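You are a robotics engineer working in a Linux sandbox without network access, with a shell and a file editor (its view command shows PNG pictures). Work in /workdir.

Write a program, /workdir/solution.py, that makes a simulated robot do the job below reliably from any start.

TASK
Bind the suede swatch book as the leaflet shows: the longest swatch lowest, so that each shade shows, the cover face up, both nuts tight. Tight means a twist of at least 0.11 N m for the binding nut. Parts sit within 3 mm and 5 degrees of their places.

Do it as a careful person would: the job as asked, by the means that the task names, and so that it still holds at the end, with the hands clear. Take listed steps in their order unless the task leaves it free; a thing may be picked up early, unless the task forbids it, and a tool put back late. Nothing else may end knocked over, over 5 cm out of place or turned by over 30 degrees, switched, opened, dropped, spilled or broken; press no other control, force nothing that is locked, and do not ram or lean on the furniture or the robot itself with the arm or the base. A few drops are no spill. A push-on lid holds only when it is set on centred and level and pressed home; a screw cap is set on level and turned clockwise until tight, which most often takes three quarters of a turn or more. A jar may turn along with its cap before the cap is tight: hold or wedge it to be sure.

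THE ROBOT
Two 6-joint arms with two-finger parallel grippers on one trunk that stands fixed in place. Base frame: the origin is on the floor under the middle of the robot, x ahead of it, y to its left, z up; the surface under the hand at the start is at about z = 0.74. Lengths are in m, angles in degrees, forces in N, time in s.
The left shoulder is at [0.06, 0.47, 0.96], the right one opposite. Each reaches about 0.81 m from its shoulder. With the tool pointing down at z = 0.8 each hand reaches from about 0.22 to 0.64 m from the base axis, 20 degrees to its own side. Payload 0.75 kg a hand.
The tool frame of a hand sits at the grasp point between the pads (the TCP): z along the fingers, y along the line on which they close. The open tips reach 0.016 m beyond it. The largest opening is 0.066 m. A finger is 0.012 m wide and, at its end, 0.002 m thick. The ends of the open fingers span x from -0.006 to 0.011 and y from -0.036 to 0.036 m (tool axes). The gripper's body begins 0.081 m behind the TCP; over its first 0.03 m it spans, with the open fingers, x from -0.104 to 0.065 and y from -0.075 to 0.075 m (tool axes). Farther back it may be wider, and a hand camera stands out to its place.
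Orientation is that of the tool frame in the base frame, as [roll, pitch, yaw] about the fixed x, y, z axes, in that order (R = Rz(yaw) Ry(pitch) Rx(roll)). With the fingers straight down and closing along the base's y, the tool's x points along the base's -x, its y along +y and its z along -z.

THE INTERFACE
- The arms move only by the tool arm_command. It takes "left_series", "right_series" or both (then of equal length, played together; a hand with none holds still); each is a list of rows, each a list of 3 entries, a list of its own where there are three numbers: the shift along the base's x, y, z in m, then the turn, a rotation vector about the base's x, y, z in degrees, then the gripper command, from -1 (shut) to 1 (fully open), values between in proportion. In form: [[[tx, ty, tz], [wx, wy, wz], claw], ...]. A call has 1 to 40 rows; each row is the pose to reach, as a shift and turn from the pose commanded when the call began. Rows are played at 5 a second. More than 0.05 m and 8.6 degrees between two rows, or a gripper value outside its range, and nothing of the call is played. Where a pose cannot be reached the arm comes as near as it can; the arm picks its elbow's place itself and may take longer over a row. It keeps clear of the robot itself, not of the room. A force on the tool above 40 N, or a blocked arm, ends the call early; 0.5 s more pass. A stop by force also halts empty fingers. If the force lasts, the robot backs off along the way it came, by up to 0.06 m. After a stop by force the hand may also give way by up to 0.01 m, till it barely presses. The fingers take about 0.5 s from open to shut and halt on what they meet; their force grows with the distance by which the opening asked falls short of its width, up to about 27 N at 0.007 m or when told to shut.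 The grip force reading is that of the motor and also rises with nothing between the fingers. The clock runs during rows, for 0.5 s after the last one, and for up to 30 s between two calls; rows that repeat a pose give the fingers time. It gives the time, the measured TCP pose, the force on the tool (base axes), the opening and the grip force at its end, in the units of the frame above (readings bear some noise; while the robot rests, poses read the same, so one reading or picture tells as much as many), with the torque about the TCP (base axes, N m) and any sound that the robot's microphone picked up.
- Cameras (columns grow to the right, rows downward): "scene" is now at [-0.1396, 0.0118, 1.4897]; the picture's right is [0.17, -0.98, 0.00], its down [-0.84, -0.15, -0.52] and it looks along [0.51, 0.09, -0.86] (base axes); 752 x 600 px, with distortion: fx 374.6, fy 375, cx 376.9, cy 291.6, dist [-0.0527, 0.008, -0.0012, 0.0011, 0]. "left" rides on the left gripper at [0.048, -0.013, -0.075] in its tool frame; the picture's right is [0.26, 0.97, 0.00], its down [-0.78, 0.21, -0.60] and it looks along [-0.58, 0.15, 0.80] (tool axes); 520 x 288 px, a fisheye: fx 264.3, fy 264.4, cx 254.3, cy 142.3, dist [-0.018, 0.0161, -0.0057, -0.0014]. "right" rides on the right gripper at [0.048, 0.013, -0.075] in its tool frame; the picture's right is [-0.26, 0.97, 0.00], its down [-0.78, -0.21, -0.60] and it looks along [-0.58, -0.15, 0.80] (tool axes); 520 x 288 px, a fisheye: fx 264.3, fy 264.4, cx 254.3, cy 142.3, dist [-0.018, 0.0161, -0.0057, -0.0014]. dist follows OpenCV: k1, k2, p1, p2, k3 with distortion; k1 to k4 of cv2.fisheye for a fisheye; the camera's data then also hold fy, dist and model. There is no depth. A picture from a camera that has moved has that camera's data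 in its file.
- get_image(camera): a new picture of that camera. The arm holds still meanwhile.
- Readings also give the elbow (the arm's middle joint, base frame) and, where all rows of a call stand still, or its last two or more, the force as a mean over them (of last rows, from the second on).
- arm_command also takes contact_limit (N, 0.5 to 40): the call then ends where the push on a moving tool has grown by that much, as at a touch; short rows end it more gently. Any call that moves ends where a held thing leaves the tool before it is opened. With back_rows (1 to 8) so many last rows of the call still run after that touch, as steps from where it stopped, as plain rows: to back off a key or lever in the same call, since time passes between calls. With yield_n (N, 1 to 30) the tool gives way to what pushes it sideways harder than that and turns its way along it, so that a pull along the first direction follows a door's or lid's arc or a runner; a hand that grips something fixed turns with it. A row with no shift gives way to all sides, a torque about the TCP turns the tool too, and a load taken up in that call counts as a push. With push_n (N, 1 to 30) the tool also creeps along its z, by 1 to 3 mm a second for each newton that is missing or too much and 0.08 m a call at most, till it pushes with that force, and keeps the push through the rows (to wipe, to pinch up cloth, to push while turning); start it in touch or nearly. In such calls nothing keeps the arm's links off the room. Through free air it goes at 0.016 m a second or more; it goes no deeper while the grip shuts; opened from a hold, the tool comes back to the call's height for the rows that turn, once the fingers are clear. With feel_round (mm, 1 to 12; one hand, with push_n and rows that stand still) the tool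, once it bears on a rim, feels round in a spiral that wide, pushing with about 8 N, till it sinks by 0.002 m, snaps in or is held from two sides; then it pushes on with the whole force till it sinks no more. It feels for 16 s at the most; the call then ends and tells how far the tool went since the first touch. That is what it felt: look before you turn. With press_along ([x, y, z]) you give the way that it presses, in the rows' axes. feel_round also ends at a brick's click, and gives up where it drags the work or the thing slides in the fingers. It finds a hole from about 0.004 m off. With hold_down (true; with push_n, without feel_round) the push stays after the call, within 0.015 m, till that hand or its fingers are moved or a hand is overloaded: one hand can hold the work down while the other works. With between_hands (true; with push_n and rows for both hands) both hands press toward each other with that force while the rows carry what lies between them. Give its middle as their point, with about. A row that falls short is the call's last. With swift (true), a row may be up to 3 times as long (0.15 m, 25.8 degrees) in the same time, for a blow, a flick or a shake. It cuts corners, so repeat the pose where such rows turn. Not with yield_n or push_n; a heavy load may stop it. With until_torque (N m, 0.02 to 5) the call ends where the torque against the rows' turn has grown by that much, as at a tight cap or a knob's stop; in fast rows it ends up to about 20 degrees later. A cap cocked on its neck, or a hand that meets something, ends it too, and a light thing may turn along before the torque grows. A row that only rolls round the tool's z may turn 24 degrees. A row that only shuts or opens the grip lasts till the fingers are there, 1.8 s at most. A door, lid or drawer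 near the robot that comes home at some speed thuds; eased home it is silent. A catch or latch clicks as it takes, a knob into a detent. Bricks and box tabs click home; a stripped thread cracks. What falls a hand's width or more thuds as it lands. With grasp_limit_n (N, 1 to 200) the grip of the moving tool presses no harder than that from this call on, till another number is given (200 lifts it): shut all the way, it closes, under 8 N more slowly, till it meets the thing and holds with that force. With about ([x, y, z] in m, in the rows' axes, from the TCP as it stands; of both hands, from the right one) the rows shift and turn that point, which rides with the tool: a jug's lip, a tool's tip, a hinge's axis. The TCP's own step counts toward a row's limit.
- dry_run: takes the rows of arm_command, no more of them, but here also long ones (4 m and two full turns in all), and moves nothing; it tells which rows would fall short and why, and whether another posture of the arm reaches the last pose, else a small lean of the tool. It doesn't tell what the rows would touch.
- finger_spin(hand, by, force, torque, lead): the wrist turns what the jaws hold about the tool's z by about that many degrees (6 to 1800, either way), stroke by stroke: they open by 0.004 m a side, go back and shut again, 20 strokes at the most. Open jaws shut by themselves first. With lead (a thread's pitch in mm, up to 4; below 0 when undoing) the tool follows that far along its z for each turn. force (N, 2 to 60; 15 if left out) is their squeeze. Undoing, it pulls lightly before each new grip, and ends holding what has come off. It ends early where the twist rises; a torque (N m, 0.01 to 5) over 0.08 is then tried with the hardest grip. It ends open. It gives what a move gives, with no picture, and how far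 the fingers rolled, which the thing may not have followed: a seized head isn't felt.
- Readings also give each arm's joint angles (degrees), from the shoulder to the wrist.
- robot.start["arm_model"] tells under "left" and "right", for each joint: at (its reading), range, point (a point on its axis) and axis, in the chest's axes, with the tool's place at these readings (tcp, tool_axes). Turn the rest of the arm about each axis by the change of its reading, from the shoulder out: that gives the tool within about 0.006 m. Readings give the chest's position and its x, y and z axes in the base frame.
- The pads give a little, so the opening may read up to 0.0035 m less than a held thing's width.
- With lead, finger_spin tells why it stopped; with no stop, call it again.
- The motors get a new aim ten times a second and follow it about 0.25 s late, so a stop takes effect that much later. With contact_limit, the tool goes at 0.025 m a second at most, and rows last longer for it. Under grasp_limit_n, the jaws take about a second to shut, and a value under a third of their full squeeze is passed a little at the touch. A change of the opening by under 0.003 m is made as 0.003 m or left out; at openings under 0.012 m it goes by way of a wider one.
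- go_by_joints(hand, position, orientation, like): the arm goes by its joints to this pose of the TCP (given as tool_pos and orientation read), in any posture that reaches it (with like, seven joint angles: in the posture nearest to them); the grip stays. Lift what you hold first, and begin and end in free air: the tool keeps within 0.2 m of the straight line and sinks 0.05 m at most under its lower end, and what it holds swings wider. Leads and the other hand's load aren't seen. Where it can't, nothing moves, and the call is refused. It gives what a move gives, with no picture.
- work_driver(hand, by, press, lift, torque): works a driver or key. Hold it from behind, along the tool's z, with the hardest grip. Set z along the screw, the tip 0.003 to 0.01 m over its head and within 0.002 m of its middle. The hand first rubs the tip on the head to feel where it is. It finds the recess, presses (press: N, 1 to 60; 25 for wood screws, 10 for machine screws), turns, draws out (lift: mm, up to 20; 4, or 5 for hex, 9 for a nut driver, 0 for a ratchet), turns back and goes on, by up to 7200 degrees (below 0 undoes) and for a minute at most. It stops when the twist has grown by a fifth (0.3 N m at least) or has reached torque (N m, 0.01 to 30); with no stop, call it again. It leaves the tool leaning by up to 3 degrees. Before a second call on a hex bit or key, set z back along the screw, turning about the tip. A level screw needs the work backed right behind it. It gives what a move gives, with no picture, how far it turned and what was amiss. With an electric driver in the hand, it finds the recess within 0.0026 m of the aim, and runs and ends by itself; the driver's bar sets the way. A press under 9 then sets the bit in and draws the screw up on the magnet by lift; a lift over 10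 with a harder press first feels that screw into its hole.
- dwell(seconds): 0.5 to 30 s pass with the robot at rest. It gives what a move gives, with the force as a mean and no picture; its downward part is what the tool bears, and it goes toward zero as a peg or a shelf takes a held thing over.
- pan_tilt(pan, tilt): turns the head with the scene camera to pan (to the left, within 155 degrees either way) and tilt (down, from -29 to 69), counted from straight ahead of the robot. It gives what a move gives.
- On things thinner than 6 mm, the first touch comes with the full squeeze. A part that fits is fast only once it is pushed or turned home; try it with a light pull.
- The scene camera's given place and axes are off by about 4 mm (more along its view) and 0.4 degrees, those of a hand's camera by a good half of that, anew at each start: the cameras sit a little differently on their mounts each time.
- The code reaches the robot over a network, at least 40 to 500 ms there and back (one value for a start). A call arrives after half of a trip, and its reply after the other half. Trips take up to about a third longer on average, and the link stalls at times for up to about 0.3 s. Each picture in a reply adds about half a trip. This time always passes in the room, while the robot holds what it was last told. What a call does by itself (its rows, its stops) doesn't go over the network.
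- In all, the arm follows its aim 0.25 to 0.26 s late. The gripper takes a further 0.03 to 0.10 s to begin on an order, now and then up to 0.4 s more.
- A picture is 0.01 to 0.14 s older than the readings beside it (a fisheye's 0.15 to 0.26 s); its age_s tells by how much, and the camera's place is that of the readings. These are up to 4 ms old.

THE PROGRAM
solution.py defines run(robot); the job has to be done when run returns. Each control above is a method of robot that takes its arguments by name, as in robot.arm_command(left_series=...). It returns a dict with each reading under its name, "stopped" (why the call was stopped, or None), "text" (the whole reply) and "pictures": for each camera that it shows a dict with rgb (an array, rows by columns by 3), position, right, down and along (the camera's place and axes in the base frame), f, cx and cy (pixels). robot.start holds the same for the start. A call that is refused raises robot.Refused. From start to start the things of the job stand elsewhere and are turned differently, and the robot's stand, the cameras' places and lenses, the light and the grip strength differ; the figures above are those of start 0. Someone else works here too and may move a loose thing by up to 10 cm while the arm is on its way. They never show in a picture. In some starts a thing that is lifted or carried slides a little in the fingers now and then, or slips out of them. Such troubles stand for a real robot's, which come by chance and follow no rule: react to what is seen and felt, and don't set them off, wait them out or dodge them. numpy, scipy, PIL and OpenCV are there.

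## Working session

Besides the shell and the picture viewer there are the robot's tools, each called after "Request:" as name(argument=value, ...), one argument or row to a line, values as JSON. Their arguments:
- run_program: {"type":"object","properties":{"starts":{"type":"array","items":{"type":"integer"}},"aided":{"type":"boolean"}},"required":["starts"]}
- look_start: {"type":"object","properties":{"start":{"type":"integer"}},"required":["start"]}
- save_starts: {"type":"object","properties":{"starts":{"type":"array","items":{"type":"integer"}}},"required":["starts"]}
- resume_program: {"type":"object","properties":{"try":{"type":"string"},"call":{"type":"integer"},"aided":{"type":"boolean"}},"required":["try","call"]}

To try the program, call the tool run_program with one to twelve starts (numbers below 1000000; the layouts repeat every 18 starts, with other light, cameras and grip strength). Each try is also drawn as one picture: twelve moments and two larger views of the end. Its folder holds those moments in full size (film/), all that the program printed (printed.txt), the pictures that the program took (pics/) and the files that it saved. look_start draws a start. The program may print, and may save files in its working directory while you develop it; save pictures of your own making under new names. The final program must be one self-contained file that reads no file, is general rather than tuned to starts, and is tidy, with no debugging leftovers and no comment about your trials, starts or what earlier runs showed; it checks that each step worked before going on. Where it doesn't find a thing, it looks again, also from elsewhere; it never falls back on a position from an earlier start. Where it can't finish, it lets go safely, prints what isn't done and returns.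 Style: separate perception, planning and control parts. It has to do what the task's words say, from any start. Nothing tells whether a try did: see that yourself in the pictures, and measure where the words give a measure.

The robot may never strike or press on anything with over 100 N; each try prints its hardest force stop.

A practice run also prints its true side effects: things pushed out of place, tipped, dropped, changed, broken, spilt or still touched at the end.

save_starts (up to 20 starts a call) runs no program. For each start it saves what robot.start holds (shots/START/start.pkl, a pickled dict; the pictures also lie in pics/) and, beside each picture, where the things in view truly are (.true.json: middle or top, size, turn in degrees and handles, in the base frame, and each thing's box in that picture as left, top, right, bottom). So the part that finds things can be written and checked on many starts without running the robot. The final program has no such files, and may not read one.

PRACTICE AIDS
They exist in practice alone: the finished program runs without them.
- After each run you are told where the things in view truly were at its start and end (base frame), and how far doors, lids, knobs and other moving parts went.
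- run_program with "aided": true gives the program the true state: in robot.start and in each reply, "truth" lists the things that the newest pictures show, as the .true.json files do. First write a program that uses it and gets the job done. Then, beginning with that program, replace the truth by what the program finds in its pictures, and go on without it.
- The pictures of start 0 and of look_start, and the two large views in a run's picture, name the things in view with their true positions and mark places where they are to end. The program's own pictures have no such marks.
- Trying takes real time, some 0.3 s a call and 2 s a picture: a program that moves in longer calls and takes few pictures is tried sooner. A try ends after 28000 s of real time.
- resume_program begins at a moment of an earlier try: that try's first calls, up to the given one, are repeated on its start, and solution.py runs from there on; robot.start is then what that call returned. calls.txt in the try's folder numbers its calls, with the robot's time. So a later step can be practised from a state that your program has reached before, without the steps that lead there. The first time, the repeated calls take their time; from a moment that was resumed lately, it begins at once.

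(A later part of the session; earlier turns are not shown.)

```bash
cd /workdir; wc -l src/*.py dev/*.py; cat src/a_geometry.py src/b_camera.py src/c_fit.py
```

```text
   162 src/a_geometry.py
   262 src/b_camera.py
   118 src/c_fit.py
   155 src/d_shapes.py
   171 src/e_survey.py
    82 src/f_locate.py
   355 src/h_plan.py
   193 src/k_arm.py
   235 src/m_hands.py
    63 src/p_job.py
    32 dev/base.py
   114 dev/cam.py
    15 dev/fv.py
    60 dev/hook.py
   160 dev/k_arm_v1.py
    21 dev/kin.py
    37 dev/lib.py
    13 dev/t1.py
     5 dev/t10.py
    15 dev/t11.py
     8 dev/t12.py
    55 dev/t13.py
    19 dev/t14.py
    15 dev/t15.py
     5 dev/t16.py
     4 dev/t17.py
    13 dev/t18.py
    14 dev/t19.py
    23 dev/t2.py
    41 dev/t20.py
    14 dev/t21.py
    11 dev/t22.py
     7 dev/t23.py
    18 dev/t24.py
    22 dev/t25.py
    12 dev/t26.py
    20 dev/t27.py
    25 dev/t28.py
    33 dev/t3.py
    13 dev/t30.py
     6 dev/t31.py
     9 dev/t32.py
    11 dev/t33.py
     9 dev/t34.py
    13 dev/t4.py
    19 dev/t5.py
    18 dev/t6.py
    19 dev/t7.py
    10 dev/t8.py
    24 dev/t9.py
     4 dev/vw.py
    32 dev/x1.py
    12 dev/x10.py
    22 dev/x11.py
    14 dev/x2.py
    19 dev/x3.py
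    45 dev/x4.py
    33 dev/x5.py
    15 dev/x6.py
     8 dev/x7.py
    11 dev/x8.py
    22 dev/x9.py
  3015 total
import copy
from types import SimpleNamespace

import cv2
import numpy as np
from scipy.spatial.transform import Rotation

MAT_Z = 0.74                 # the mat's top in the world frame, which is tied to the mat's grid
GRID = 0.01                  # pitch of that grid; every fifth line is bold


# ======================================================================================
# Geometry
# ======================================================================================

def turn(vector):
    return cv2.Rodrigues(np.asarray(vector, float))[0]


def turn_of(matrix):
    return Rotation.from_matrix(matrix).as_rotvec()


def about(axis, angle):
    """Rotation matrices about x, y or z (axis 0, 1 or 2), for one angle or an array of them."""
    angle = np.asarray(angle, float)
    i, j = (axis + 1) % 3, (axis + 2) % 3
    out = np.zeros(angle.shape + (3, 3))
    out[..., axis, axis] = 1
    out[..., i, i] = out[..., j, j] = np.cos(angle)
    out[..., j, i] = np.sin(angle)
    out[..., i, j] = -np.sin(angle)
    return out


def pose(rotation=np.eye(3), position=(0, 0, 0)):
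    rotation, position = np.asarray(rotation, float), np.asarray(position, float)
    out = np.zeros(np.broadcast_shapes(rotation.shape[:-2], position.shape[:-1]) + (4, 4))
    out[..., :3, :3], out[..., :3, 3], out[..., 3, 3] = rotation, position, 1
    return out


def flat_pose(x, y, z, yaw):
    x, y, z, yaw = np.broadcast_arrays(x, y, z, yaw)
    return pose(about(2, yaw), np.stack([x, y, z], -1))


def shift(x=0.0, y=0.0, z=0.0):
    return pose(position=(x, y, z))


def inverse(frame):
    return np.linalg.inv(frame)


def apply(frame, points):
    return np.asarray(points, float) @ np.swapaxes(frame[..., :3, :3], -1, -2) + (
        frame[:3, 3] if frame.ndim == 2 else frame[..., None, :3, 3])


def nudged(frame, step):
    """The frame shifted by step[:3] and turned about its origin by step[3:], in the outer axes."""
    return pose(turn(step[3:]) @ frame[:3, :3], frame[:3, 3] + step[:3])


def gap(target, frame):
    """The step that takes frame to target."""
    return np.concatenate([target[:3, 3] - frame[:3, 3], turn_of(target[:3, :3] @ frame[:3, :3].T)])


def yaw_of(frame):
    return np.arctan2(frame[..., 1, 0], frame[..., 0, 0])


def tilt_of(frame):
    return np.arccos(np.clip(abs(frame[2, 2]), 0, 1))


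def levelled(frame, z):
    return flat_pose(frame[0, 3], frame[1, 3], z, yaw_of(frame))


def wrap(angle):
    return (angle + np.pi) % (2 * np.pi) - np.pi


def lattice_of(*ticks):
    return np.stack(np.meshgrid(*ticks, indexing='ij'), -1).reshape(-1, len(ticks))


def orthonormal(matrix):
    u, _, vt = np.linalg.svd(np.asarray(matrix, float))
    return u @ vt


class Kinematics:
    """One arm: waist, shoulder, elbow and a ball wrist. Joint angles are in radians."""

    JOINTS = [0, 1, 3, 4, 5, 6]

    def __init__(self, model, chest):
        at = np.radians(model['at'])[self.JOINTS]
        points = np.array(model['point'])[self.JOINTS] + chest
        axes = np.array(model['axis'])[self.JOINTS]
        tool = orthonormal(np.array(model['tool_axes']).T)
        self.range = np.radians(model['range'])[self.JOINTS]
        self.shoulder = points[1]
        upper, fore = points[2] - points[1], points[4] - points[2]
        self.upper, self.fore = np.linalg.norm(upper), np.linalg.norm(fore)
        self.hand = np.linalg.norm(np.array(model['tcp']) + chest - points[4])
        self.sign = np.array([np.sign(axes[0, 2]), 1, 1, np.sign(axes[3] @ fore), 1,
                              np.sign(axes[5] @ tool[:, 2])])
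        ahead = np.cross(axes[1], [0, 0, 1])
        self.crook = np.arctan2(upper @ ahead, upper[2]) - at[1]
        self.flange = np.eye(3)
        self.flange = self.chain(at)[0][:3, :3].T @ tool

    def chain(self, joints):
        """The tool's pose, and each joint's axis and a point on it."""
        q = joints * self.sign
        waist = about(2, q[0])
        elbow = self.shoulder + waist @ about(1, q[1] + self.crook)[:, 2] * self.upper
        fore = waist @ about(1, q[1] + q[2])
        wrist = elbow + fore[:, 2] * self.fore
        rolled = fore @ about(2, q[3])
        hand = rolled @ about(1, q[4]) @ about(2, q[5])
        axes = np.array([waist[:, 2], waist[:, 1], waist[:, 1], fore[:, 2], rolled[:, 1], hand[:, 2]])
        points = np.array([self.shoulder, self.shoulder, elbow, wrist, wrist, wrist])
        return pose(hand @ self.flange, wrist + hand[:, 2] * self.hand), axes * self.sign[:, None], points

    def forward(self, joints):
        return self.chain(joints)[0]

    def jacobian(self, joints, point):
        _, axes, points = self.chain(joints)
        return np.vstack([np.cross(axes, point - points).T, axes.T])

    def solve(self, tool):
        """Joint angles for tool poses, elbow up; out of reach, the arm comes out straight."""
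        hand = tool[..., :3, :3] @ self.flange.T
        arm = tool[..., :3, 3] - hand[..., :, 2] * self.hand - self.shoulder
        waist = np.arctan2(arm[..., 1], arm[..., 0])
        radius = np.hypot(arm[..., 0], arm[..., 1])
        bend = np.arccos(np.clip((radius ** 2 + arm[..., 2] ** 2 - self.upper ** 2 - self.fore ** 2)
                                 / (2 * self.upper * self.fore), -1, 1))
        upper = np.arctan2(radius, arm[..., 2]) - np.arctan2(self.fore * np.sin(bend),
                                                             self.upper + self.fore * np.cos(bend))
        rest = np.swapaxes(about(2, waist) @ about(1, upper + bend), -1, -2) @ hand
        return self.sign * np.stack([waist, upper - self.crook, bend + self.crook,
                                     np.arctan2(rest[..., 1, 2], rest[..., 0, 2]),
                                     np.arccos(np.clip(rest[..., 2, 2], -1, 1)),
                                     np.arctan2(rest[..., 2, 1], -rest[..., 2, 0])], -1)

    def stretch(self, joints):
        """The wrist's distance from the shoulder."""
        return np.sqrt(self.upper ** 2 + self.fore ** 2 + 2 * self.upper * self.fore * np.cos(joints[..., 2] - self.crook))

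    def margin(self, joints):
        """How far postures are from the joints' limits, a straight elbow and a straight wrist."""
        low = self.range[:, 0].copy()
        low[2], low[4] = self.crook + np.radians(6), np.radians(12)
        return np.minimum(joints - low, self.range[:, 1] - joints).min(-1)


# ======================================================================================
# Perception: cameras, the mat's grid, and where the hands truly are
# ======================================================================================

class View:
    """A picture with its lens and its camera's pose (x right, y down, z along the view)."""

    def __init__(self, picture):
        self.rgb = picture['rgb']
        self.focal = np.array([picture['f'], picture.get('fy', picture['f'])])
        self.centre = np.array([picture['cx'], picture['cy']])
        self.dist = np.asarray(picture['dist'], float)
        self.fisheye = picture['model'] == 'fisheye'
        axes = orthonormal(np.stack([picture['right'], picture['down'], picture['along']], 1))
        self.pose = pose(axes, picture['position'])
        self.smooth = cv2.GaussianBlur(self.rgb.astype(np.float32), (0, 0), 0.6)
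        self.hidden = np.zeros(self.rgb.shape[:2], np.uint8)     # by the fingers or by what they hold
        self.fingers = self.hidden.copy()                        # by the fingers alone
        self.fixed = False

    def _bend(self, angle):
        k, s = self.dist, angle * angle
        return angle * (1 + s * (k[0] + s * (k[1] + s * (k[2] + s * k[3]))))

    def _distort(self, flat):
        k, x, y = self.dist, flat[..., 0], flat[..., 1]
        s = np.minimum(x * x + y * y, 3.0)
        g = 1 + s * (k[0] + s * (k[1] + s * k[4]))
        return np.stack([x * g + 2 * k[2] * x * y + k[3] * (s + 2 * x * x),
                         y * g + k[2] * (s + 2 * y * y) + 2 * k[3] * x * y], -1)

    def image_of(self, local):
        """Pixels of points that are given in the camera's frame."""
        if self.fisheye:
            radius = np.hypot(local[..., 0], local[..., 1]) + 1e-12
            angle = np.minimum(np.arctan2(radius, local[..., 2]), 1.45)
            flat = local[..., :2] * (self._bend(angle) / radius)[..., None]
        else:
            flat = self._distort(local[..., :2] / np.maximum(local[..., 2:], 1e-3))
        return flat * self.focal + self.centre

    def pixels(self, points):
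        return self.image_of((np.asarray(points, float) - self.pose[:3, 3]) @ self.pose[:3, :3])

    def rays(self, pixels):
        """Unit directions of pixels in the camera's frame."""
        seen = (np.asarray(pixels, float) - self.centre) / self.focal
        if self.fisheye:
            bent = np.hypot(seen[..., 0], seen[..., 1]) + 1e-12
            angle = bent.copy()
            for _ in range(6):
                angle += bent - self._bend(angle)
            return np.concatenate([seen * (np.sin(angle) / bent)[..., None], np.cos(angle)[..., None]], -1)
        flat = seen.copy()
        for _ in range(10):
            flat += seen - self._distort(flat)
        rays = np.concatenate([flat, np.ones(flat.shape[:-1] + (1,))], -1)
        return rays / np.linalg.norm(rays, axis=-1, keepdims=True)

    def on_level(self, pixels, z):
        rays = self.rays(pixels) @ self.pose[:3, :3].T
        return self.pose[:3, 3] + rays * ((z - self.pose[2, 3]) / np.minimum(rays[..., 2:], -1e-3))

    def sample(self, pixels, image=None):
        image = self.smooth if image is None else image
        where = np.asarray(pixels, np.float32).reshape(-1, 2)
        count = len(where)
        where = np.concatenate([where, np.zeros((-count % 256 + 256, 2), np.float32)]).reshape(-1, 256, 2)
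        values = cv2.remap(image, where, None, cv2.INTER_LINEAR, borderMode=cv2.BORDER_REPLICATE)
        return values.reshape((-1,) + image.shape[2:])[:count].reshape(np.shape(pixels)[:-1] + image.shape[2:])

    def shows(self, pixels, border=2):
        """Which pixels lie in the picture and clear of what is known to be in the way."""
        height, width = self.hidden.shape
        u, v = pixels[..., 0], pixels[..., 1]
        inside = (u > border) & (u < width - 1 - border) & (v > border) & (v < height - 1 - border)
        return inside & (self.sample(pixels, self.hidden) == 0)


def grid_lines(rgb):
    """Points on thin dark lines over a pale ground: their pixels, directions and strengths."""
    level = np.log(cv2.GaussianBlur(rgb.astype(np.float32).mean(2), (0, 0), 0.9) + 4)
    gx, gy = (cv2.Sobel(level, cv2.CV_32F, a, 1 - a, ksize=1) / 2 for a in (1, 0))
    xx, yy = (cv2.Sobel(level, cv2.CV_32F, a, 2 - a, ksize=1) for a in (2, 0))
    xy = cv2.Sobel(level, cv2.CV_32F, 1, 1, ksize=3) / 4
    root = np.hypot((xx - yy) / 2, xy)
    across, along = (xx + yy) / 2 + root, (xx + yy) / 2 - root
    angle = 0.5 * np.arctan2(2 * xy, xx - yy)
    nx, ny = np.cos(angle), np.sin(angle)
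    offset = -(gx * nx + gy * ny) / np.maximum(across, 1e-6)
    soft = cv2.GaussianBlur(rgb, (0, 0), 1.2).astype(np.float32)
    box = np.ones((7, 7), np.uint8)
    darkest, palest = cv2.erode(level, box), cv2.dilate(level, box)
    colour = cv2.dilate((soft.max(2) - soft.min(2)) / (soft.max(2) + 1), box)
    line = ((across > 0.006) & (np.abs(along) < 0.4 * across) & (np.abs(offset * nx) < 0.55)
            & (np.abs(offset * ny) < 0.55) & (palest - darkest < 0.42) & (darkest > np.log(52)) & (colour < 0.3))
    line[:3] = line[-3:] = line[:, :3] = line[:, -3:] = False
    v, u = np.nonzero(line)
    cos2, sin2 = (cv2.GaussianBlur((np.maximum(across, 0) * f(2 * angle)).astype(np.float32), (0, 0), 1.0)[v, u]
                  for f in (np.cos, np.sin))
    normal = 0.5 * np.arctan2(sin2, cos2)
    return (np.stack([u + (offset * nx)[v, u], v + (offset * ny)[v, u]], 1),
            np.stack([np.sin(normal), -np.cos(normal)], 1), across[v, u])


def grid_fix(view, loose):
    """The camera's pose from the mat's grid, up to whole squares, starting from view.pose.

    The fit begins on a few squares and spreads as far as its own certainty allows. It returns
    the pose, its covariance and, per axis, the strength of each of five neighbouring lines.
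    """
    start = view.pose
    pixels, heading, strength = grid_lines(view.rgb)
    rays = view.rays(pixels)
    steep = -(rays @ start[:3, :3].T)[:, 2]
    keep = (steep > 0.4) & (steep ** 2 * view.focal[0] * GRID / (start[2, 3] - MAT_Z) > 5.5) & view.shows(pixels)
    pixels, heading, strength, rays = pixels[keep], heading[keep], strength[keep], rays[keep]
    if len(pixels) < 200:
        return None
    every = np.arange(len(pixels))
    flat = view.on_level(pixels, MAT_Z)[:, :2]
    run = np.abs(view.on_level(pixels + 0.5 * heading, MAT_Z)[:, :2] - flat)
    axis = np.argmin(run, 1)
    trust = (run.min(1) < 0.5 * run.max(1)) * np.minimum(strength / 0.025, 1)
    wave = trust * np.exp(2j * np.pi * flat[every, axis] / GRID)
    seeds = flat[::max(1, len(flat) // 150)]
    near = np.linalg.norm(seeds[:, None] - flat[None], axis=2) < 1.5 * GRID
    phases = np.stack([near @ (wave * (axis == a)) for a in (0, 1)], 1)
    merit = np.abs(phases).min(1)
    prior = np.diag(1 / np.array([0.05, 0.05] + ([0.008] + [0.06] * 3 if loose else [0.002] + [0.012] * 3)) ** 2)
    best, best_share = None, 0.35
    for _ in range(4):
        seed = np.argmax(merit)
        if merit[seed] < 8 or best_share > 0.7:
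            break
        merit[np.linalg.norm(seeds - seeds[seed], axis=1) < 2.5 * GRID] = 0
        camera = shift(*(-np.angle(phases[seed]) / (2 * np.pi) * GRID)) @ start
        used, spread = near[seed], np.full(len(pixels), GRID / 7)
        for step in range(14):
            way = rays @ camera[:3, :3].T
            down, height = np.maximum(-way[:, 2:], 0.1), camera[2, 3] - MAT_Z
            slope = way[every, axis] / down[:, 0]
            place = camera[axis, 3] + height * slope
            miss = place - np.round(place / GRID) * GRID
            lever = np.eye(3)[axis] + np.eye(3)[2] * slope[:, None]
            scale = view.focal[0] / np.linalg.norm(height * lever / down, axis=1)
            jacobian = np.concatenate([lever, np.cross(way, height * lever / down)], 1)
            if step >= 2:
                spread = 3 * np.sqrt(((jacobian @ cover) * jacobian).sum(1))
                used = used | (spread < GRID / 7)
            weight = used * trust / (1 + (miss * scale / (0.5 + spread * scale)) ** 2) ** 2
            weighted = jacobian * (weight * (scale / 0.4) ** 2)[:, None]
            cover = np.linalg.inv(weighted.T @ jacobian + prior)
            camera = nudged(camera, -cover @ (weighted.T @ miss + prior @ gap(camera, start)))
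        agree = (weight > 0) & (np.abs(miss * scale) < 0.6)
        share = agree.sum() / max(1, (trust > 0).sum())
        if share > best_share and min((agree & (axis == a)).sum() for a in (0, 1)) > 80:
            number = np.round(place / GRID).astype(int) % 5
            groups = [[strength[agree & (axis == a) & (number == n)] for n in range(5)] for a in (0, 1)]
            bold = np.array([[np.median(g) if len(g) > 8 else 0 for g in row] for row in groups])
            best, best_share = (camera, cover, bold), share
    return best


class Lattice:
    """Settles the whole squares that a grid fix leaves open, for both arms alike."""

    def __init__(self):
        self.bold = None

    def place(self, camera, cover, bold, expected, calibration):
        """The camera's pose in the world frame, or None if the fix can't be trusted."""
        back = inverse(calibration.mount)
        miss = (camera @ back - expected @ back)[:2, 3]
        squares = np.round(miss / GRID)
        ranked = np.sort(bold, 1)
        clear = bool((ranked[:, 0] > 0).all() and (ranked[:, -1] > 1.2 * ranked[:, -2]).all())
        if self.bold is None and clear:
            self.bold = bold.argmax(1) - squares
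        if clear:
            phase = bold.argmax(1) - self.bold
            squares = phase + 5 * np.round((miss / GRID - phase) / 5)
        camera = shift(*(-squares * GRID)) @ camera
        off = gap(camera @ back, expected @ back)
        if len(calibration.fixes) < 3:
            return camera if clear else None
        near = np.abs(off[:3]).max() < (0.008 if clear else 0.004) and np.linalg.norm(off[3:]) < 0.035
        return camera if near else None


class Calibration:
    """What lies between one arm's readings and the truth, learnt from fixes on the grid.

    Its values: six joint offsets, the camera's shift and turn on its mount, and the shift
    and yaw of the robot in the world frame.
    """

    SPREAD = np.array([0.02, 0.02, 0.03, 0.06, 0.06, 0.1] + [0.0025] * 3 + [0.006] * 3 + [0.02] * 3 + [0.03])
    NOISE = np.array([0.0006] * 3 + [0.002] * 3)

    def __init__(self, kinematics, mount):
        self.kinematics, self.read_mount = kinematics, mount
        self.mean, self.spread = np.zeros(16), self.SPREAD.copy()
        self.values = np.zeros(16)
        self.fixes = []
        self.local = np.eye(4)

    @property
    def mount(self):
        return nudged(self.read_mount, self.values[6:12])

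    @property
    def stand(self):
        return flat_pose(*self.values[12:])

    def _camera(self, joints):
        return self.stand @ self.kinematics.forward(joints + self.values[:6]) @ self.mount

    def tool(self, joints):
        return self.local @ self.stand @ self.kinematics.forward(joints + self.values[:6])

    def camera(self, joints):
        return self.local @ self._camera(joints)

    def jacobian(self, joints, point):
        """How a frame that rides on the tool moves in the world frame with each joint."""
        true = joints + self.values[:6]
        slopes = self.kinematics.jacobian(true, (self.kinematics.forward(true) @ point)[:3, 3])
        return np.kron(np.eye(2), (self.local @ self.stand)[:3, :3]) @ slopes

    def joints(self, tool):
        """The readings at which the tool truly has the given poses."""
        joints = self.kinematics.solve(inverse(self.local @ self.stand) @ tool) - self.values[:6]
        return wrap(joints)

    def add(self, joints, camera, cover):
        information = np.linalg.inv(cover + np.diag(self.NOISE ** 2))
        self.fixes = [fix for fix in self.fixes if np.abs(fix[0] - joints).max() > 0.06][-40:]
        self.fixes.append((joints, camera, information))
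        for _ in range(3 if len(self.fixes) < 6 else 1):
            normal = np.diag(1 / self.spread ** 2)
            pull = (self.mean - self.values) / self.spread ** 2
            stand, mount = self.stand, self.mount
            for at, seen, weight in self.fixes:
                tool = self.kinematics.forward(at + self.values[:6])
                model = stand @ tool @ mount
                jacobian = np.zeros((6, 16))
                jacobian[:, :6] = np.kron(np.eye(2), stand[:3, :3]) @ self.kinematics.jacobian(
                    at + self.values[:6], (tool @ mount)[:3, 3])
                jacobian[:, 6:12] = np.kron(np.eye(2), (stand @ tool)[:3, :3])
                jacobian[:3, 12:15] = np.eye(3)
                jacobian[:, 15] = *np.cross([0, 0, 1], model[:3, 3] - stand[:3, 3]), 0, 0, 1
                miss = gap(seen, model)
                weight = weight / (1 + miss @ weight @ miss / 100)
                normal += jacobian.T @ weight @ jacobian
                pull += jacobian.T @ weight @ miss
            self.values = self.values + np.linalg.solve(normal, pull)
        model = self._camera(joints)
        noise = np.diag(self.NOISE ** 2)
        self.local = nudged(model, noise @ information @ gap(camera, model)) @ inverse(model)


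# ======================================================================================
# Perception: fitting the outlines of known shapes to pictures
# ======================================================================================

def stroke(start, end, outward, group, weight=1.0, spacing=0.002):
    """Points along a straight edge. A row holds place, direction, outward side, weight and group."""
    start, end = np.asarray(start, float), np.asarray(end, float)
    length = np.linalg.norm(end - start)
    count = max(3, int(length / spacing))
    places = start + (end - start) * ((np.arange(count) + 0.5) / count)[:, None]
    return np.hstack([places, np.tile([*(end - start) / length, *outward, weight, group], (count, 1))])


def arc(centre, radius, angles, group, weight=1.0, hole=False):
    """Points along a level circle, in the form that stroke gives."""
    out = np.stack([np.cos(angles), np.sin(angles), 0 * angles], 1)
    return np.hstack([np.asarray(centre) + radius * out, np.cross([0, 0, 1], out), -out if hole else out,
                      np.tile([weight, group], (len(angles), 1))])


def cylinder(eye, centre, radius, top, foot, group):
    """The outline of an upright cylinder as it is seen from eye."""
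    toward = np.arctan2(eye[1] - centre[1], eye[0] - centre[0])
    half = np.arccos(min(1.0, radius / np.hypot(eye[0] - centre[0], eye[1] - centre[1])))
    count = int(10 + 1400 * radius)
    rows = [arc((*centre, top), radius, toward + np.linspace(half, 2 * np.pi - half, count), group)]
    if half > 0.6:
        for angle in (toward - half, toward + half):
            out = np.array([np.cos(angle), np.sin(angle), 0])
            rows.append(stroke((*centre, foot) + radius * out, (*centre, top) + radius * out, out, group))
    return np.vstack(rows)


def nearest_edges(view, pixels, normals, span):
    """How far along its normal each pixel's likeliest edge lies, and how clear that edge is (0 to 1)."""
    offsets = np.arange(-span - 1, span + 1.01, 0.5)
    line = pixels[:, None] + normals[:, None] * offsets[:, None]
    side = normals[:, None, ::-1] * [0.8, -0.8]
    profile = (view.sample(line - side) + view.sample(line) + view.sample(line + side)) / 3
    slope = np.linalg.norm(profile[:, 2:] - profile[:, :-2], axis=2)
    before, here, after = slope[:, :-2], slope[:, 1:-1], slope[:, 2:]
    contrast = here / (profile[:, 2:-2].mean(2) + 40)
    clear = contrast ** 2 / (contrast ** 2 + 0.06 ** 2) * ((here >= before) & (here > after))
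    offsets = offsets[2:-2]
    best = np.arange(len(pixels)), np.argmax(clear * contrast ** 0.35 * np.exp(-(offsets / span) ** 2), 1)
    fine = 0.25 * (after - before)[best] / np.maximum((2 * here - before - after)[best], 1e-6)
    return offsets[best[1]] + np.clip(fine, -0.25, 0.25), clear[best]


class Fit:
    """The pose at which a shape's outline agrees best with some views.

    outline(eye) gives the rows of the outline seen from eye, in the shape's frame; spread
    is how far the pose may be off along and about the axes of that frame.
    """

    def __init__(self, views, outline, guess, spread, spans=(6, 4, 3, 2, 2)):
        self.frame = guess
        prior = np.diag(1 / np.asarray(spread, float) ** 2)
        for span in spans:
            found = [self._matches(view, outline, span) for view in views]
            slopes, misses, clear, weights, groups, self.pixels = (np.concatenate(part) for part in zip(*found))
            off, step = gap(inverse(guess) @ self.frame, np.eye(4)), np.zeros(6)
            for scale in (span, span / 2, span / 4, span / 4):
                trust = weights * clear / (1 + ((misses - slopes @ step) / scale) ** 2) ** 2 / 0.5 ** 2
                self.cover = np.linalg.inv((slopes.T * trust) @ slopes + prior)
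                step = self.cover @ ((slopes.T * trust) @ misses - prior @ off)
            self.frame = self.frame @ nudged(np.eye(4), step)
        self.groups = groups.astype(int)
        self.agree = clear * np.exp(-((misses - slopes @ step) / 0.9) ** 2)

    def _matches(self, view, outline, span):
        rows = outline(apply(inverse(self.frame), view.pose[:3, 3]))
        rows = rows[view.shows(view.pixels(apply(self.frame, rows[:, :3])), span + 1)]
        places, tiny = rows[:, :3], 1e-5
        pixels = view.pixels(apply(self.frame, places))
        moved = np.stack([view.pixels(apply(self.frame, places + tiny * axis)) - pixels for axis in np.eye(3)], 2) / tiny
        normals = np.einsum('nij,nj->ni', moved, rows[:, 3:6])[:, ::-1] * [1, -1]
        normals /= np.linalg.norm(normals, axis=1, keepdims=True) + 1e-9
        slope = np.einsum('ni,nij->nj', normals, moved)
        outward = np.where((slope * rows[:, 6:9]).sum(1, keepdims=True) < 0, -1, 1)
        misses, clear = nearest_edges(view, pixels, normals * outward, span)
        return np.hstack([slope, np.cross(places, slope)]) * outward, misses, clear, rows[:, 9], rows[:, 10], pixels

    def support(self, *groups):
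        """The share of the visible points of these groups that lie on a clear edge; NaN if too few show."""
        chosen = np.isin(self.groups, groups) if groups else np.ones(len(self.groups), bool)
        return float(self.agree[chosen].mean()) if chosen.sum() >= 4 else np.nan

    @property
    def doubt(self):
        return np.sqrt(np.diag(self.cover))


def likeliest(view, outline, guess, steps, reach=2.0):
    """The step away from guess, of those given, at which the outline parts the most unlike colours."""
    rows = outline(apply(inverse(guess), view.pose[:3, 3]))
    rows = rows[np.argsort(rows[:, 10], kind='stable')][::1 + len(rows) // 160]
    centre = view.pixels(apply(guess, rows[:, :3]))
    normals = (view.pixels(apply(guess, rows[:, :3] + 1e-5 * rows[:, 3:6])) - centre)[:, ::-1] * [1, -1]
    normals *= reach / (np.linalg.norm(normals, axis=1, keepdims=True) + 1e-12)
    frames = guess @ steps
    pixels = view.pixels(apply(frames, rows[:, :3]))
    first, second = view.sample(pixels + normals), view.sample(pixels - normals)
    contrast = np.linalg.norm(first - second, axis=2) / ((first + second).mean(2) / 2 + 40)
    seen = view.shows(pixels) * rows[:, 9]
    merit = (seen * contrast / (contrast + 0.2)).sum(1) / (seen.sum(1) + 0.1 * rows[:, 9].sum())
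    return frames[np.argmax(merit)]


def steps_within(x=0.0, y=0.0, z=0.0, yaw=0.0, nod=0.0, pitch=0.001, lever=0.06):
    """A lattice of frames: shifts, turns about z and nods about y."""
    def ticks(most, tick):
        return np.arange(-np.floor(most / tick + 1e-6), most / tick + 1e-6) * tick
    steps = lattice_of(*(ticks(most, pitch) for most in (x, y, z)), ticks(yaw, pitch / lever), ticks(nod, 2 * pitch / lever))
    return pose(about(2, steps[:, 3]) @ about(1, steps[:, 4]), steps[:, :3])
```

```bash
cd /workdir; cat src/d_shapes.py src/e_survey.py
```

```text
# ======================================================================================
# Perception: the shapes of the parts and of the fingers
# ======================================================================================

HOLE_X = (-0.023, 0.023)     # the holes and the posts, along a part's x
HOLE_RADIUS = 0.0035
POST_RADIUS = 0.003
POST_HEIGHT = 0.0458
NUT_RADIUS = 0.0096
NUT_HEIGHT = 0.012
BRASS = (0.62, 0.47, 0.16)
LEAFLET_SIZE = (0.42, 0.29)
LEAFLET_LEAN = 0.31          # how far back it lies for each unit of height
LEFT_EDGE, RIGHT_EDGE, HEAD_EDGE, TAIL_EDGE, FIRST, SECOND = range(6)      # the last two: holes or posts


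class Flat:
    """A flat part. Its frame lies on its top face, midway between the holes, with x toward the tail.

    Its colour is given relative to the bare mat's; rest is the height at which it is laid out.
    """

    def __init__(self, name, length, colour, rest=MAT_Z + 0.0157, width=0.045, thick=0.0035, head=0.037, bevel=0.0):
        self.name, self.length, self.colour = name, length, np.array(colour, float)
        self.rest, self.width, self.thick, self.bevel = rest, width, thick, bevel
        self.head, self.tail, self.middle = -head, length - head, length / 2 - head

    def reversed(self, frame):
        """The frame that the part would have on the same spot, with its ends exchanged."""
        return frame @ flat_pose(2 * self.middle, 0, 0, np.pi)

    def corners(self):
        return np.array([[x, y, 0] for x, y in ((self.head, self.width / 2), (self.tail, self.width / 2),
                                               (self.tail, -self.width / 2), (self.head, -self.width / 2))])

    def sides(self, eye):
        a, b, c, d = self.corners()
        rows = np.vstack([stroke(a, b, (0, 1, 0), LEFT_EDGE), stroke(d, c, (0, -1, 0), RIGHT_EDGE),
                          stroke(a, d, (-1, 0, 0), HEAD_EDGE, 2), stroke(b, c, (1, 0, 0), TAIL_EDGE, 2)])
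        return self._with_walls(rows, eye)

    def fixings(self, eye):
        angles = np.arange(16) * np.pi / 8
        return self._with_walls(np.vstack([arc((x, 0, 0), HOLE_RADIUS, angles, FIRST + n, hole=True)
                                           for n, x in enumerate(HOLE_X)]), eye)

    def _with_walls(self, rows, eye):
        """Where a wall shows, the outline is its lower rim, and is less sure."""
        facing = ((eye - rows[:, :3]) * rows[:, 6:9]).sum(1) / eye[2]
        rows[:, :3] -= self.bevel * rows[:, 6:9] * (facing <= 0.1)[:, None]
        rows[facing > 0.1 * bool(self.bevel), 2] -= self.thick
        rows[facing > 0.1, 9] *= 0.3
        return rows

    def outline(self, eye):
        return np.vstack([self.sides(eye), self.fixings(eye)])


class Board(Flat):
    """The flat part that has posts where the others have holes."""

    def fixings(self, eye):
        return np.vstack([post_outline(post, POST_HEIGHT - self.thick, eye) for post in (0, 1)])


BOARD = Board('back board', 0.180, (0.31, 0.32, 0.34), rest=MAT_Z, thick=0.005)
SWATCHES = [Flat('brown swatch', 0.176, (0.51, 0.39, 0.33)), Flat('red swatch', 0.164, (0.74, 0.37, 0.37)),
            Flat('orange swatch', 0.152, (0.83, 0.52, 0.29)), Flat('beige swatch', 0.140, (0.99, 0.90, 0.77)),
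            Flat('green swatch', 0.128, (0.43, 0.53, 0.39)), Flat('blue swatch', 0.116, (0.32, 0.39, 0.57)),
            Flat('grey swatch', 0.104, (0.73, 0.74, 0.77))]
COVER = Flat('front cover', 0.092, (0.28, 0.28, 0.31))
TITLE_X = COVER.tail - 0.009
PLATE = Flat('binding plate', 0.068, BRASS, rest=MAT_Z + 0.015, width=0.020, thick=0.004, head=0.034, bevel=0.0005)
PILE = [BOARD] + SWATCHES + [COVER, PLATE]       # the book, from the bottom up
NUT = SimpleNamespace(name='nut', width=2 * NUT_RADIUS)


def top_of(part):
    """The height of a part's top face in the book. The book's frame is the board's, but down on the mat."""
    return sum(lower.thick for lower in PILE[:PILE.index(part) + 1])


def post_outline(post, height, eye):
    """Post 0 or 1, in the frame of a part above which it stands this high."""
    return np.vstack([cylinder(eye, (HOLE_X[post], 0), POST_RADIUS, height - 0.001, 0.003, FIRST + post),
                      arc((HOLE_X[post], 0, height), POST_RADIUS - 0.001, np.arange(12) * np.pi / 6, FIRST + post)])


def book_outline(top, posts):
    """The outline of the book and of its bare posts, in the frame of the part that lies uppermost."""
    def outline(eye):
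        rows = [top.sides(eye)] + [post_outline(post, POST_HEIGHT - top_of(top), eye) for post in posts]
        if top is PLATE:
            rows.append(COVER.sides(eye + [0, 0, PLATE.thick]))
            rows[-1][:, 2] -= PLATE.thick
        return np.vstack(rows)
    return outline


def leaflet_outline(eye):
    """The leaflet, in a frame at the middle of its foot with x to the back."""
    (wide, high), back = LEAFLET_SIZE, LEAFLET_SIZE[1] * LEAFLET_LEAN
    a, b, c, d = (0, wide / 2, 0), (back, wide / 2, high), (back, -wide / 2, high), (0, -wide / 2, 0)
    return np.vstack([stroke(a, b, (0, 1, 0), 0, 1, 0.012), stroke(b, c, (0, 0, 1), 1, 1, 0.012),
                      stroke(d, c, (0, -1, 0), 2, 1, 0.012)])


def nut_outline(eye):
    """A nut, in a frame at the middle of its underside."""
    toward = np.arctan2(eye[1], eye[0])
    half = np.arccos(min(1.0, NUT_RADIUS / np.hypot(eye[0], eye[1])))
    dome = arc((0, 0, NUT_HEIGHT - 0.002), NUT_RADIUS - 0.0004, toward + np.linspace(half, 2 * np.pi - half, 24), 0)
    return np.vstack([dome, arc((0, 0, 0), NUT_RADIUS, toward + np.linspace(-half, half, int(14 * half)), 1)])


def finger_corners(opening, side):
    """A fingertip's two corners, and a point up each of the edges that run from them, in the tool's frame."""
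    corners = np.array([[0.0097, 0.0002, 0.0169], [-0.0003, -0.0001, 0.0162],
                        [0.0152, 0.0133, -0.0117], [-0.0130, 0.0033, -0.0199]])
    return (corners + [0, opening / 2, 0]) * [1, side, 1]


def fingers_outline(opening):
    rows = []
    for side in (-1, 1):
        near, far, outer, back = finger_corners(opening, side)
        rows += [stroke(near, far, (0, 0, 1), side + 1, 2, 0.001), stroke(far, back, (-1, 0, 0), side + 1),
                 stroke(near, outer, (0.5, 0.5 * side, 0.7), side + 1)]
    return np.vstack(rows)


def hide_fingers(view, tool, opening):
    reach = np.linspace(0, 1, 10)[:, None]
    for side in (-1, 1):
        near, far, outer, back = finger_corners(opening, side)
        rim = np.vstack([near + 2.6 * (outer - near) * reach[::-1], far + 2.4 * (back - far) * reach])
        pixels = view.pixels(apply(tool, rim))
        wide = pixels[0] + 600 * (pixels[0] - pixels[1]) / np.linalg.norm(pixels[0] - pixels[1])
        shape = np.vstack([pixels, pixels[-1] + [0, 600], wide]).round().astype(np.int32)
        cv2.fillPoly(view.hidden, [shape], 255)
        cv2.polylines(view.hidden, [shape], True, 255, 3)
    view.fingers = view.hidden.copy()


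def hide_load(view, part, frame):
    if part is NUT:
        rim = nut_outline(apply(inverse(frame), view.pose[:3, 3]))[:, :3]
    else:
        corners = part.corners()
        rim = np.vstack([np.linspace(a, b, 12) for a, b in zip(corners, np.roll(corners, -1, 0))])
    shape = view.pixels(apply(frame, rim)).round().astype(np.int32)
    cv2.fillPoly(view.hidden, [shape], 255)
    cv2.polylines(view.hidden, [shape], True, 255, 7)


# ======================================================================================
# Perception: finding things by their colours in a wide picture
# ======================================================================================

def shade_of(colours):
    """Lightness, redness and blueness."""
    log = np.log(np.asarray(colours, np.float32) + 0.02)
    return np.stack([log.mean(-1), log[..., 0] - log[..., 1], log[..., 2] - log[..., 1]], -1)


def likeness(shades, colour):
    """How well shades agree with a colour, from 0 to 1. Brass gleams, so only its hue counts."""
    if np.array_equal(colour, BRASS):
        red, yellow = shades[..., 1], -shades[..., 2]
        return np.clip((yellow - 0.25) / 0.3, 0, 1) * np.exp(-((red - 0.26 * yellow) / 0.13) ** 2)
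    return np.exp(-(((shades - shade_of(colour)) / [0.24, 0.11, 0.11]) ** 2).sum(-1))


def face_pattern(part, height=0.0):
    """Points on the plain portion of a part's face, and points just off each of its sides."""
    inset, off = min(0.005, part.width / 4), 0.006
    xs = np.linspace(part.head + inset, (TITLE_X - 0.005 if part is COVER else part.tail) - inset, 8)
    ys = np.linspace(-1, 1, 3) * (part.width / 2 - inset)
    beside = [lattice_of(xs, [side * (part.width / 2 + off)], [height]) for side in (-1, 1)]
    beyond = [lattice_of([x], ys, [height]) for x in (part.head - off, part.tail + off)]
    return lattice_of(xs, ys, [height]), beside + beyond


class Survey:
    """What one picture shows of the bench, to within a centimetre or so."""

    BENCH = lattice_of(np.arange(0.2, 0.8, 0.006), np.arange(-0.45, 0.7, 0.006), [MAT_Z])

    def __init__(self, view, leaflet=None):
        self.view = view
        pixels = view.pixels(self.BENCH)
        colours = view.sample(pixels[view.shows(pixels)])
        pale = colours[np.ptp(colours, axis=1) < 0.25 * colours.max(1)]
        level = np.percentile(pale.mean(1), 80) if len(pale) else 200
        white = pale[np.abs(pale.mean(1) / level - 1) < 0.1]
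        self.shades = shade_of(view.smooth / (np.median(white, 0) if len(white) else level))
        self.leaflet = self._leaflet() if leaflet is None else leaflet

    def _shades(self, points):
        return self.view.sample(self.view.pixels(points), self.shades)

    def _like(self, points, colour):
        pixels = self.view.pixels(points)
        return likeness(self.view.sample(pixels, self.shades), colour) * self.view.shows(pixels)

    def _leaflet(self):
        """The leaflet is a pale rectangle before a darker wall, with dark drawings along its foot."""
        rim = leaflet_outline(None)[::2]
        sides = [rim[:, :3] + off * rim[:, 6:9] for off in (-0.008, 0.008)]
        paper = cv2.morphologyEx(self.shades[..., 0], cv2.MORPH_CLOSE, np.ones((9, 9), np.uint8))
        drawing = lattice_of([0], np.linspace(-0.18, -0.06, 5), [0.04, 0.055])
        drawing[:, 0] = LEAFLET_LEAN * drawing[:, 2]
        best = np.array([0.63, 0.12, 0.0])
        for ticks, pitch in (((17, 34, 4), (0.008, 0.008, 0.04)), ((3, 3, 3), (0.003, 0.003, 0.012))):
            poses = best + lattice_of(*(np.arange(-n, n + 1) for n in ticks)) * pitch
            frames = flat_pose(poses[:, 0], poses[:, 1], MAT_Z, poses[:, 2])
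            inner, outer = (self.view.sample(self.view.pixels(apply(frames, side)), paper) for side in sides)
            dark = -self._shades(apply(frames, drawing))[..., 0]
            best = poses[np.argmax(np.tanh((inner - outer) / 0.15).mean(1) + 0.3 * np.clip(dark / 0.7, 0, 1).mean(1))]
        guess = flat_pose(best[0], best[1], MAT_Z, best[2])
        return Fit([self.view], leaflet_outline, guess, (0.02, 0.02, 1e-4, 1e-4, 1e-4, 0.1), (5, 4, 3, 2)).frame

    def _hidden_by_leaflet(self, points):
        eye, local = apply(inverse(self.leaflet), self.view.pose[:3, 3]), apply(inverse(self.leaflet), points)
        depth, eye_depth = (p[..., 0] - LEAFLET_LEAN * p[..., 2] + 0.008 for p in (local, eye))
        crossing = eye + (local - eye) * (eye_depth / (eye_depth - depth))[..., None]
        return (depth > 0) & (np.abs(crossing[..., 1]) < LEAFLET_SIZE[0] / 2 + 0.01)

    def _seeds(self, z, colour):
        points = self.BENCH + [0, 0, z - MAT_Z]
        like = self._like(points, colour) * ~self._hidden_by_leaflet(points)
        best = np.argsort(-like)[:2500]
        return points[best[like[best] > 0.4]]

    def _search(self, seeds, middle, merit):
        """The frame of the best merit, of those whose point middle lies near a seed."""
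        if len(seeds) == 0:
            return None, 0.0
        seeds = np.unique(np.round(seeds[:, :2] / 0.012), axis=0) * 0.012
        poses = np.hstack([np.repeat(seeds, 36, 0), np.tile(np.arange(36) * np.pi / 18, len(seeds))[:, None]])
        for keep, pitch in ((12, (0.003, 0.003, 0.04)), (1, (0.001, 0.001, 0.015)), (1, None)):
            frames = flat_pose(poses[:, 0], poses[:, 1], 0, poses[:, 2]) @ shift(-middle)
            merits = merit(frames)
            order = np.argsort(-merits)[:keep]
            if pitch is None:
                return frames[order[0]], merits[order[0]]
            poses = (poses[order, None] + lattice_of(*[np.arange(-2, 3)] * 3) * pitch).reshape(-1, 3)

    def _brass(self, frame, points):
        """How much yellower than a neutral ground the picture is about the given points."""
        near = lattice_of([-0.003, 0, 0.003], [-0.003, 0, 0.003], [0])
        return -self._shades(apply(frame, points)[:, None] + near)[..., 2].min(1).mean()

    def _title(self, frames, height):
        """How much the cover's gilt title shows, from 0 to 1."""
        shades = self._shades(apply(frames, lattice_of([TITLE_X], np.linspace(-0.014, 0.014, 5), [height])))
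        return np.clip(-shades[..., 2] / 0.25, 0, 1).mean(-1)

    def _marks(self, part, frame):
        """The evidence that the part's head end is where frame has it."""
        if part is BOARD:
            return self._brass(frame, lattice_of(HOLE_X, [0], [0.01, 0.02, 0.03]))
        if part is COVER:
            return self._title(frame, 0)
        near = lattice_of([-0.002, 0, 0.002], [-0.002, 0, 0.002], [0])
        return -self._like(apply(frame, lattice_of(HOLE_X, [0], [0]))[:, None] + near, part.colour).min(1).mean()

    def flat(self, part, z):
        """The frame of a loose part whose top face is at about the height z, or None."""
        face, around = face_pattern(part, z)

        def merit(frames):
            outside = np.array([self._like(apply(frames, side), part.colour).mean(1) for side in around])
            inside = self._like(apply(frames, face), part.colour).mean(1)
            if part is COVER:
                inside *= 0.5 + 0.5 * self._title(frames, z)
            return inside - 0.4 * outside.max(0) - 0.6 * outside.mean(0)
        frame, best = self._search(self._seeds(z, part.colour), part.middle, merit)
        if best < 0.4:
            return None
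        frame = Fit([self.view], part.sides, frame @ shift(z=z), (0.003, 0.003, 1e-4, 1e-4, 1e-4, 0.04), (2, 2)).frame
        return max(frame, part.reversed(frame), key=lambda end: self._marks(part, end))

    def book(self, top):
        """The book's frame when the given part lies uppermost, or None."""
        if top is BOARD:
            frame = self.flat(BOARD, MAT_Z + BOARD.thick)
            return None if frame is None else frame @ shift(z=-BOARD.thick)
        pile = PILE[1:PILE.index(top) + 1]
        faces = [lattice_of([part.tail - 0.004], [-0.015, 0, 0.015], [MAT_Z + top_of(part)]) for part in pile[:-1]]
        faces.append(face_pattern(top, MAT_Z + top_of(top))[0])
        around = face_pattern(top, MAT_Z + top_of(top))[1]

        def merit(frames):
            like = [self._like(apply(frames, face), part.colour).mean(1) for part, face in zip(pile, faces)]
            outside = np.mean([self._like(apply(frames, side), top.colour).mean(1) for side in around], 0)
            return 0.5 * like[-1] + 0.5 * np.mean(like[:-1] or like, 0) - outside
        frame, best = self._search(self._seeds(MAT_Z + top_of(top), top.colour), top.middle, merit)
        if best < 0.35:
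            return None
        frame = frame @ shift(z=MAT_Z)
        ends = [frame, top.reversed(frame)] if len(pile) == 1 else [frame]
        return max(ends, key=lambda end: self._brass(end, lattice_of(HOLE_X, [0], [0.02, 0.03])))

    def bare(self, points):
        """How much the mat looks bare at the given points, from 0 to 1."""
        pixels = self.view.pixels(points)
        shades = self.view.sample(pixels, self.shades)
        shades[..., 0] = np.minimum(shades[..., 0] + 0.35, 0)
        return likeness(shades, (0.98, 0.98, 0.98)) * self.view.shows(pixels) * ~self._hidden_by_leaflet(points)

    def nuts(self):
        """The frames of the brass nuts that stand on the mat, the clearest first."""
        seeds = self._seeds(MAT_Z + 0.008, BRASS)
        spots = (seeds[:, None] + lattice_of([-0.002, 0, 0.002], [-0.002, 0, 0.002], [0])).reshape(-1, 3)
        circle = arc((0, 0, 0), 1, np.arange(12) * np.pi / 6, 0)[:, :3]
        inner = self._like(spots[:, None] + 0.005 * circle, BRASS).mean(1)
        rim = self._like(spots[:, None] + 0.018 * circle, BRASS).max(1)
        ground = np.sort(self.bare(spots[:, None] + 0.022 * circle), 1)[:, -6:].mean(1)
        merits, found = (inner - 0.7 * rim) * ground, []
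        for index in np.argsort(-merits):
            if merits[index] > 0.3 and all(np.linalg.norm(spots[index, :2] - nut[:2, 3]) > 0.017 for nut in found):
                found.append(shift(*spots[index, :2], MAT_Z))
        return found
```

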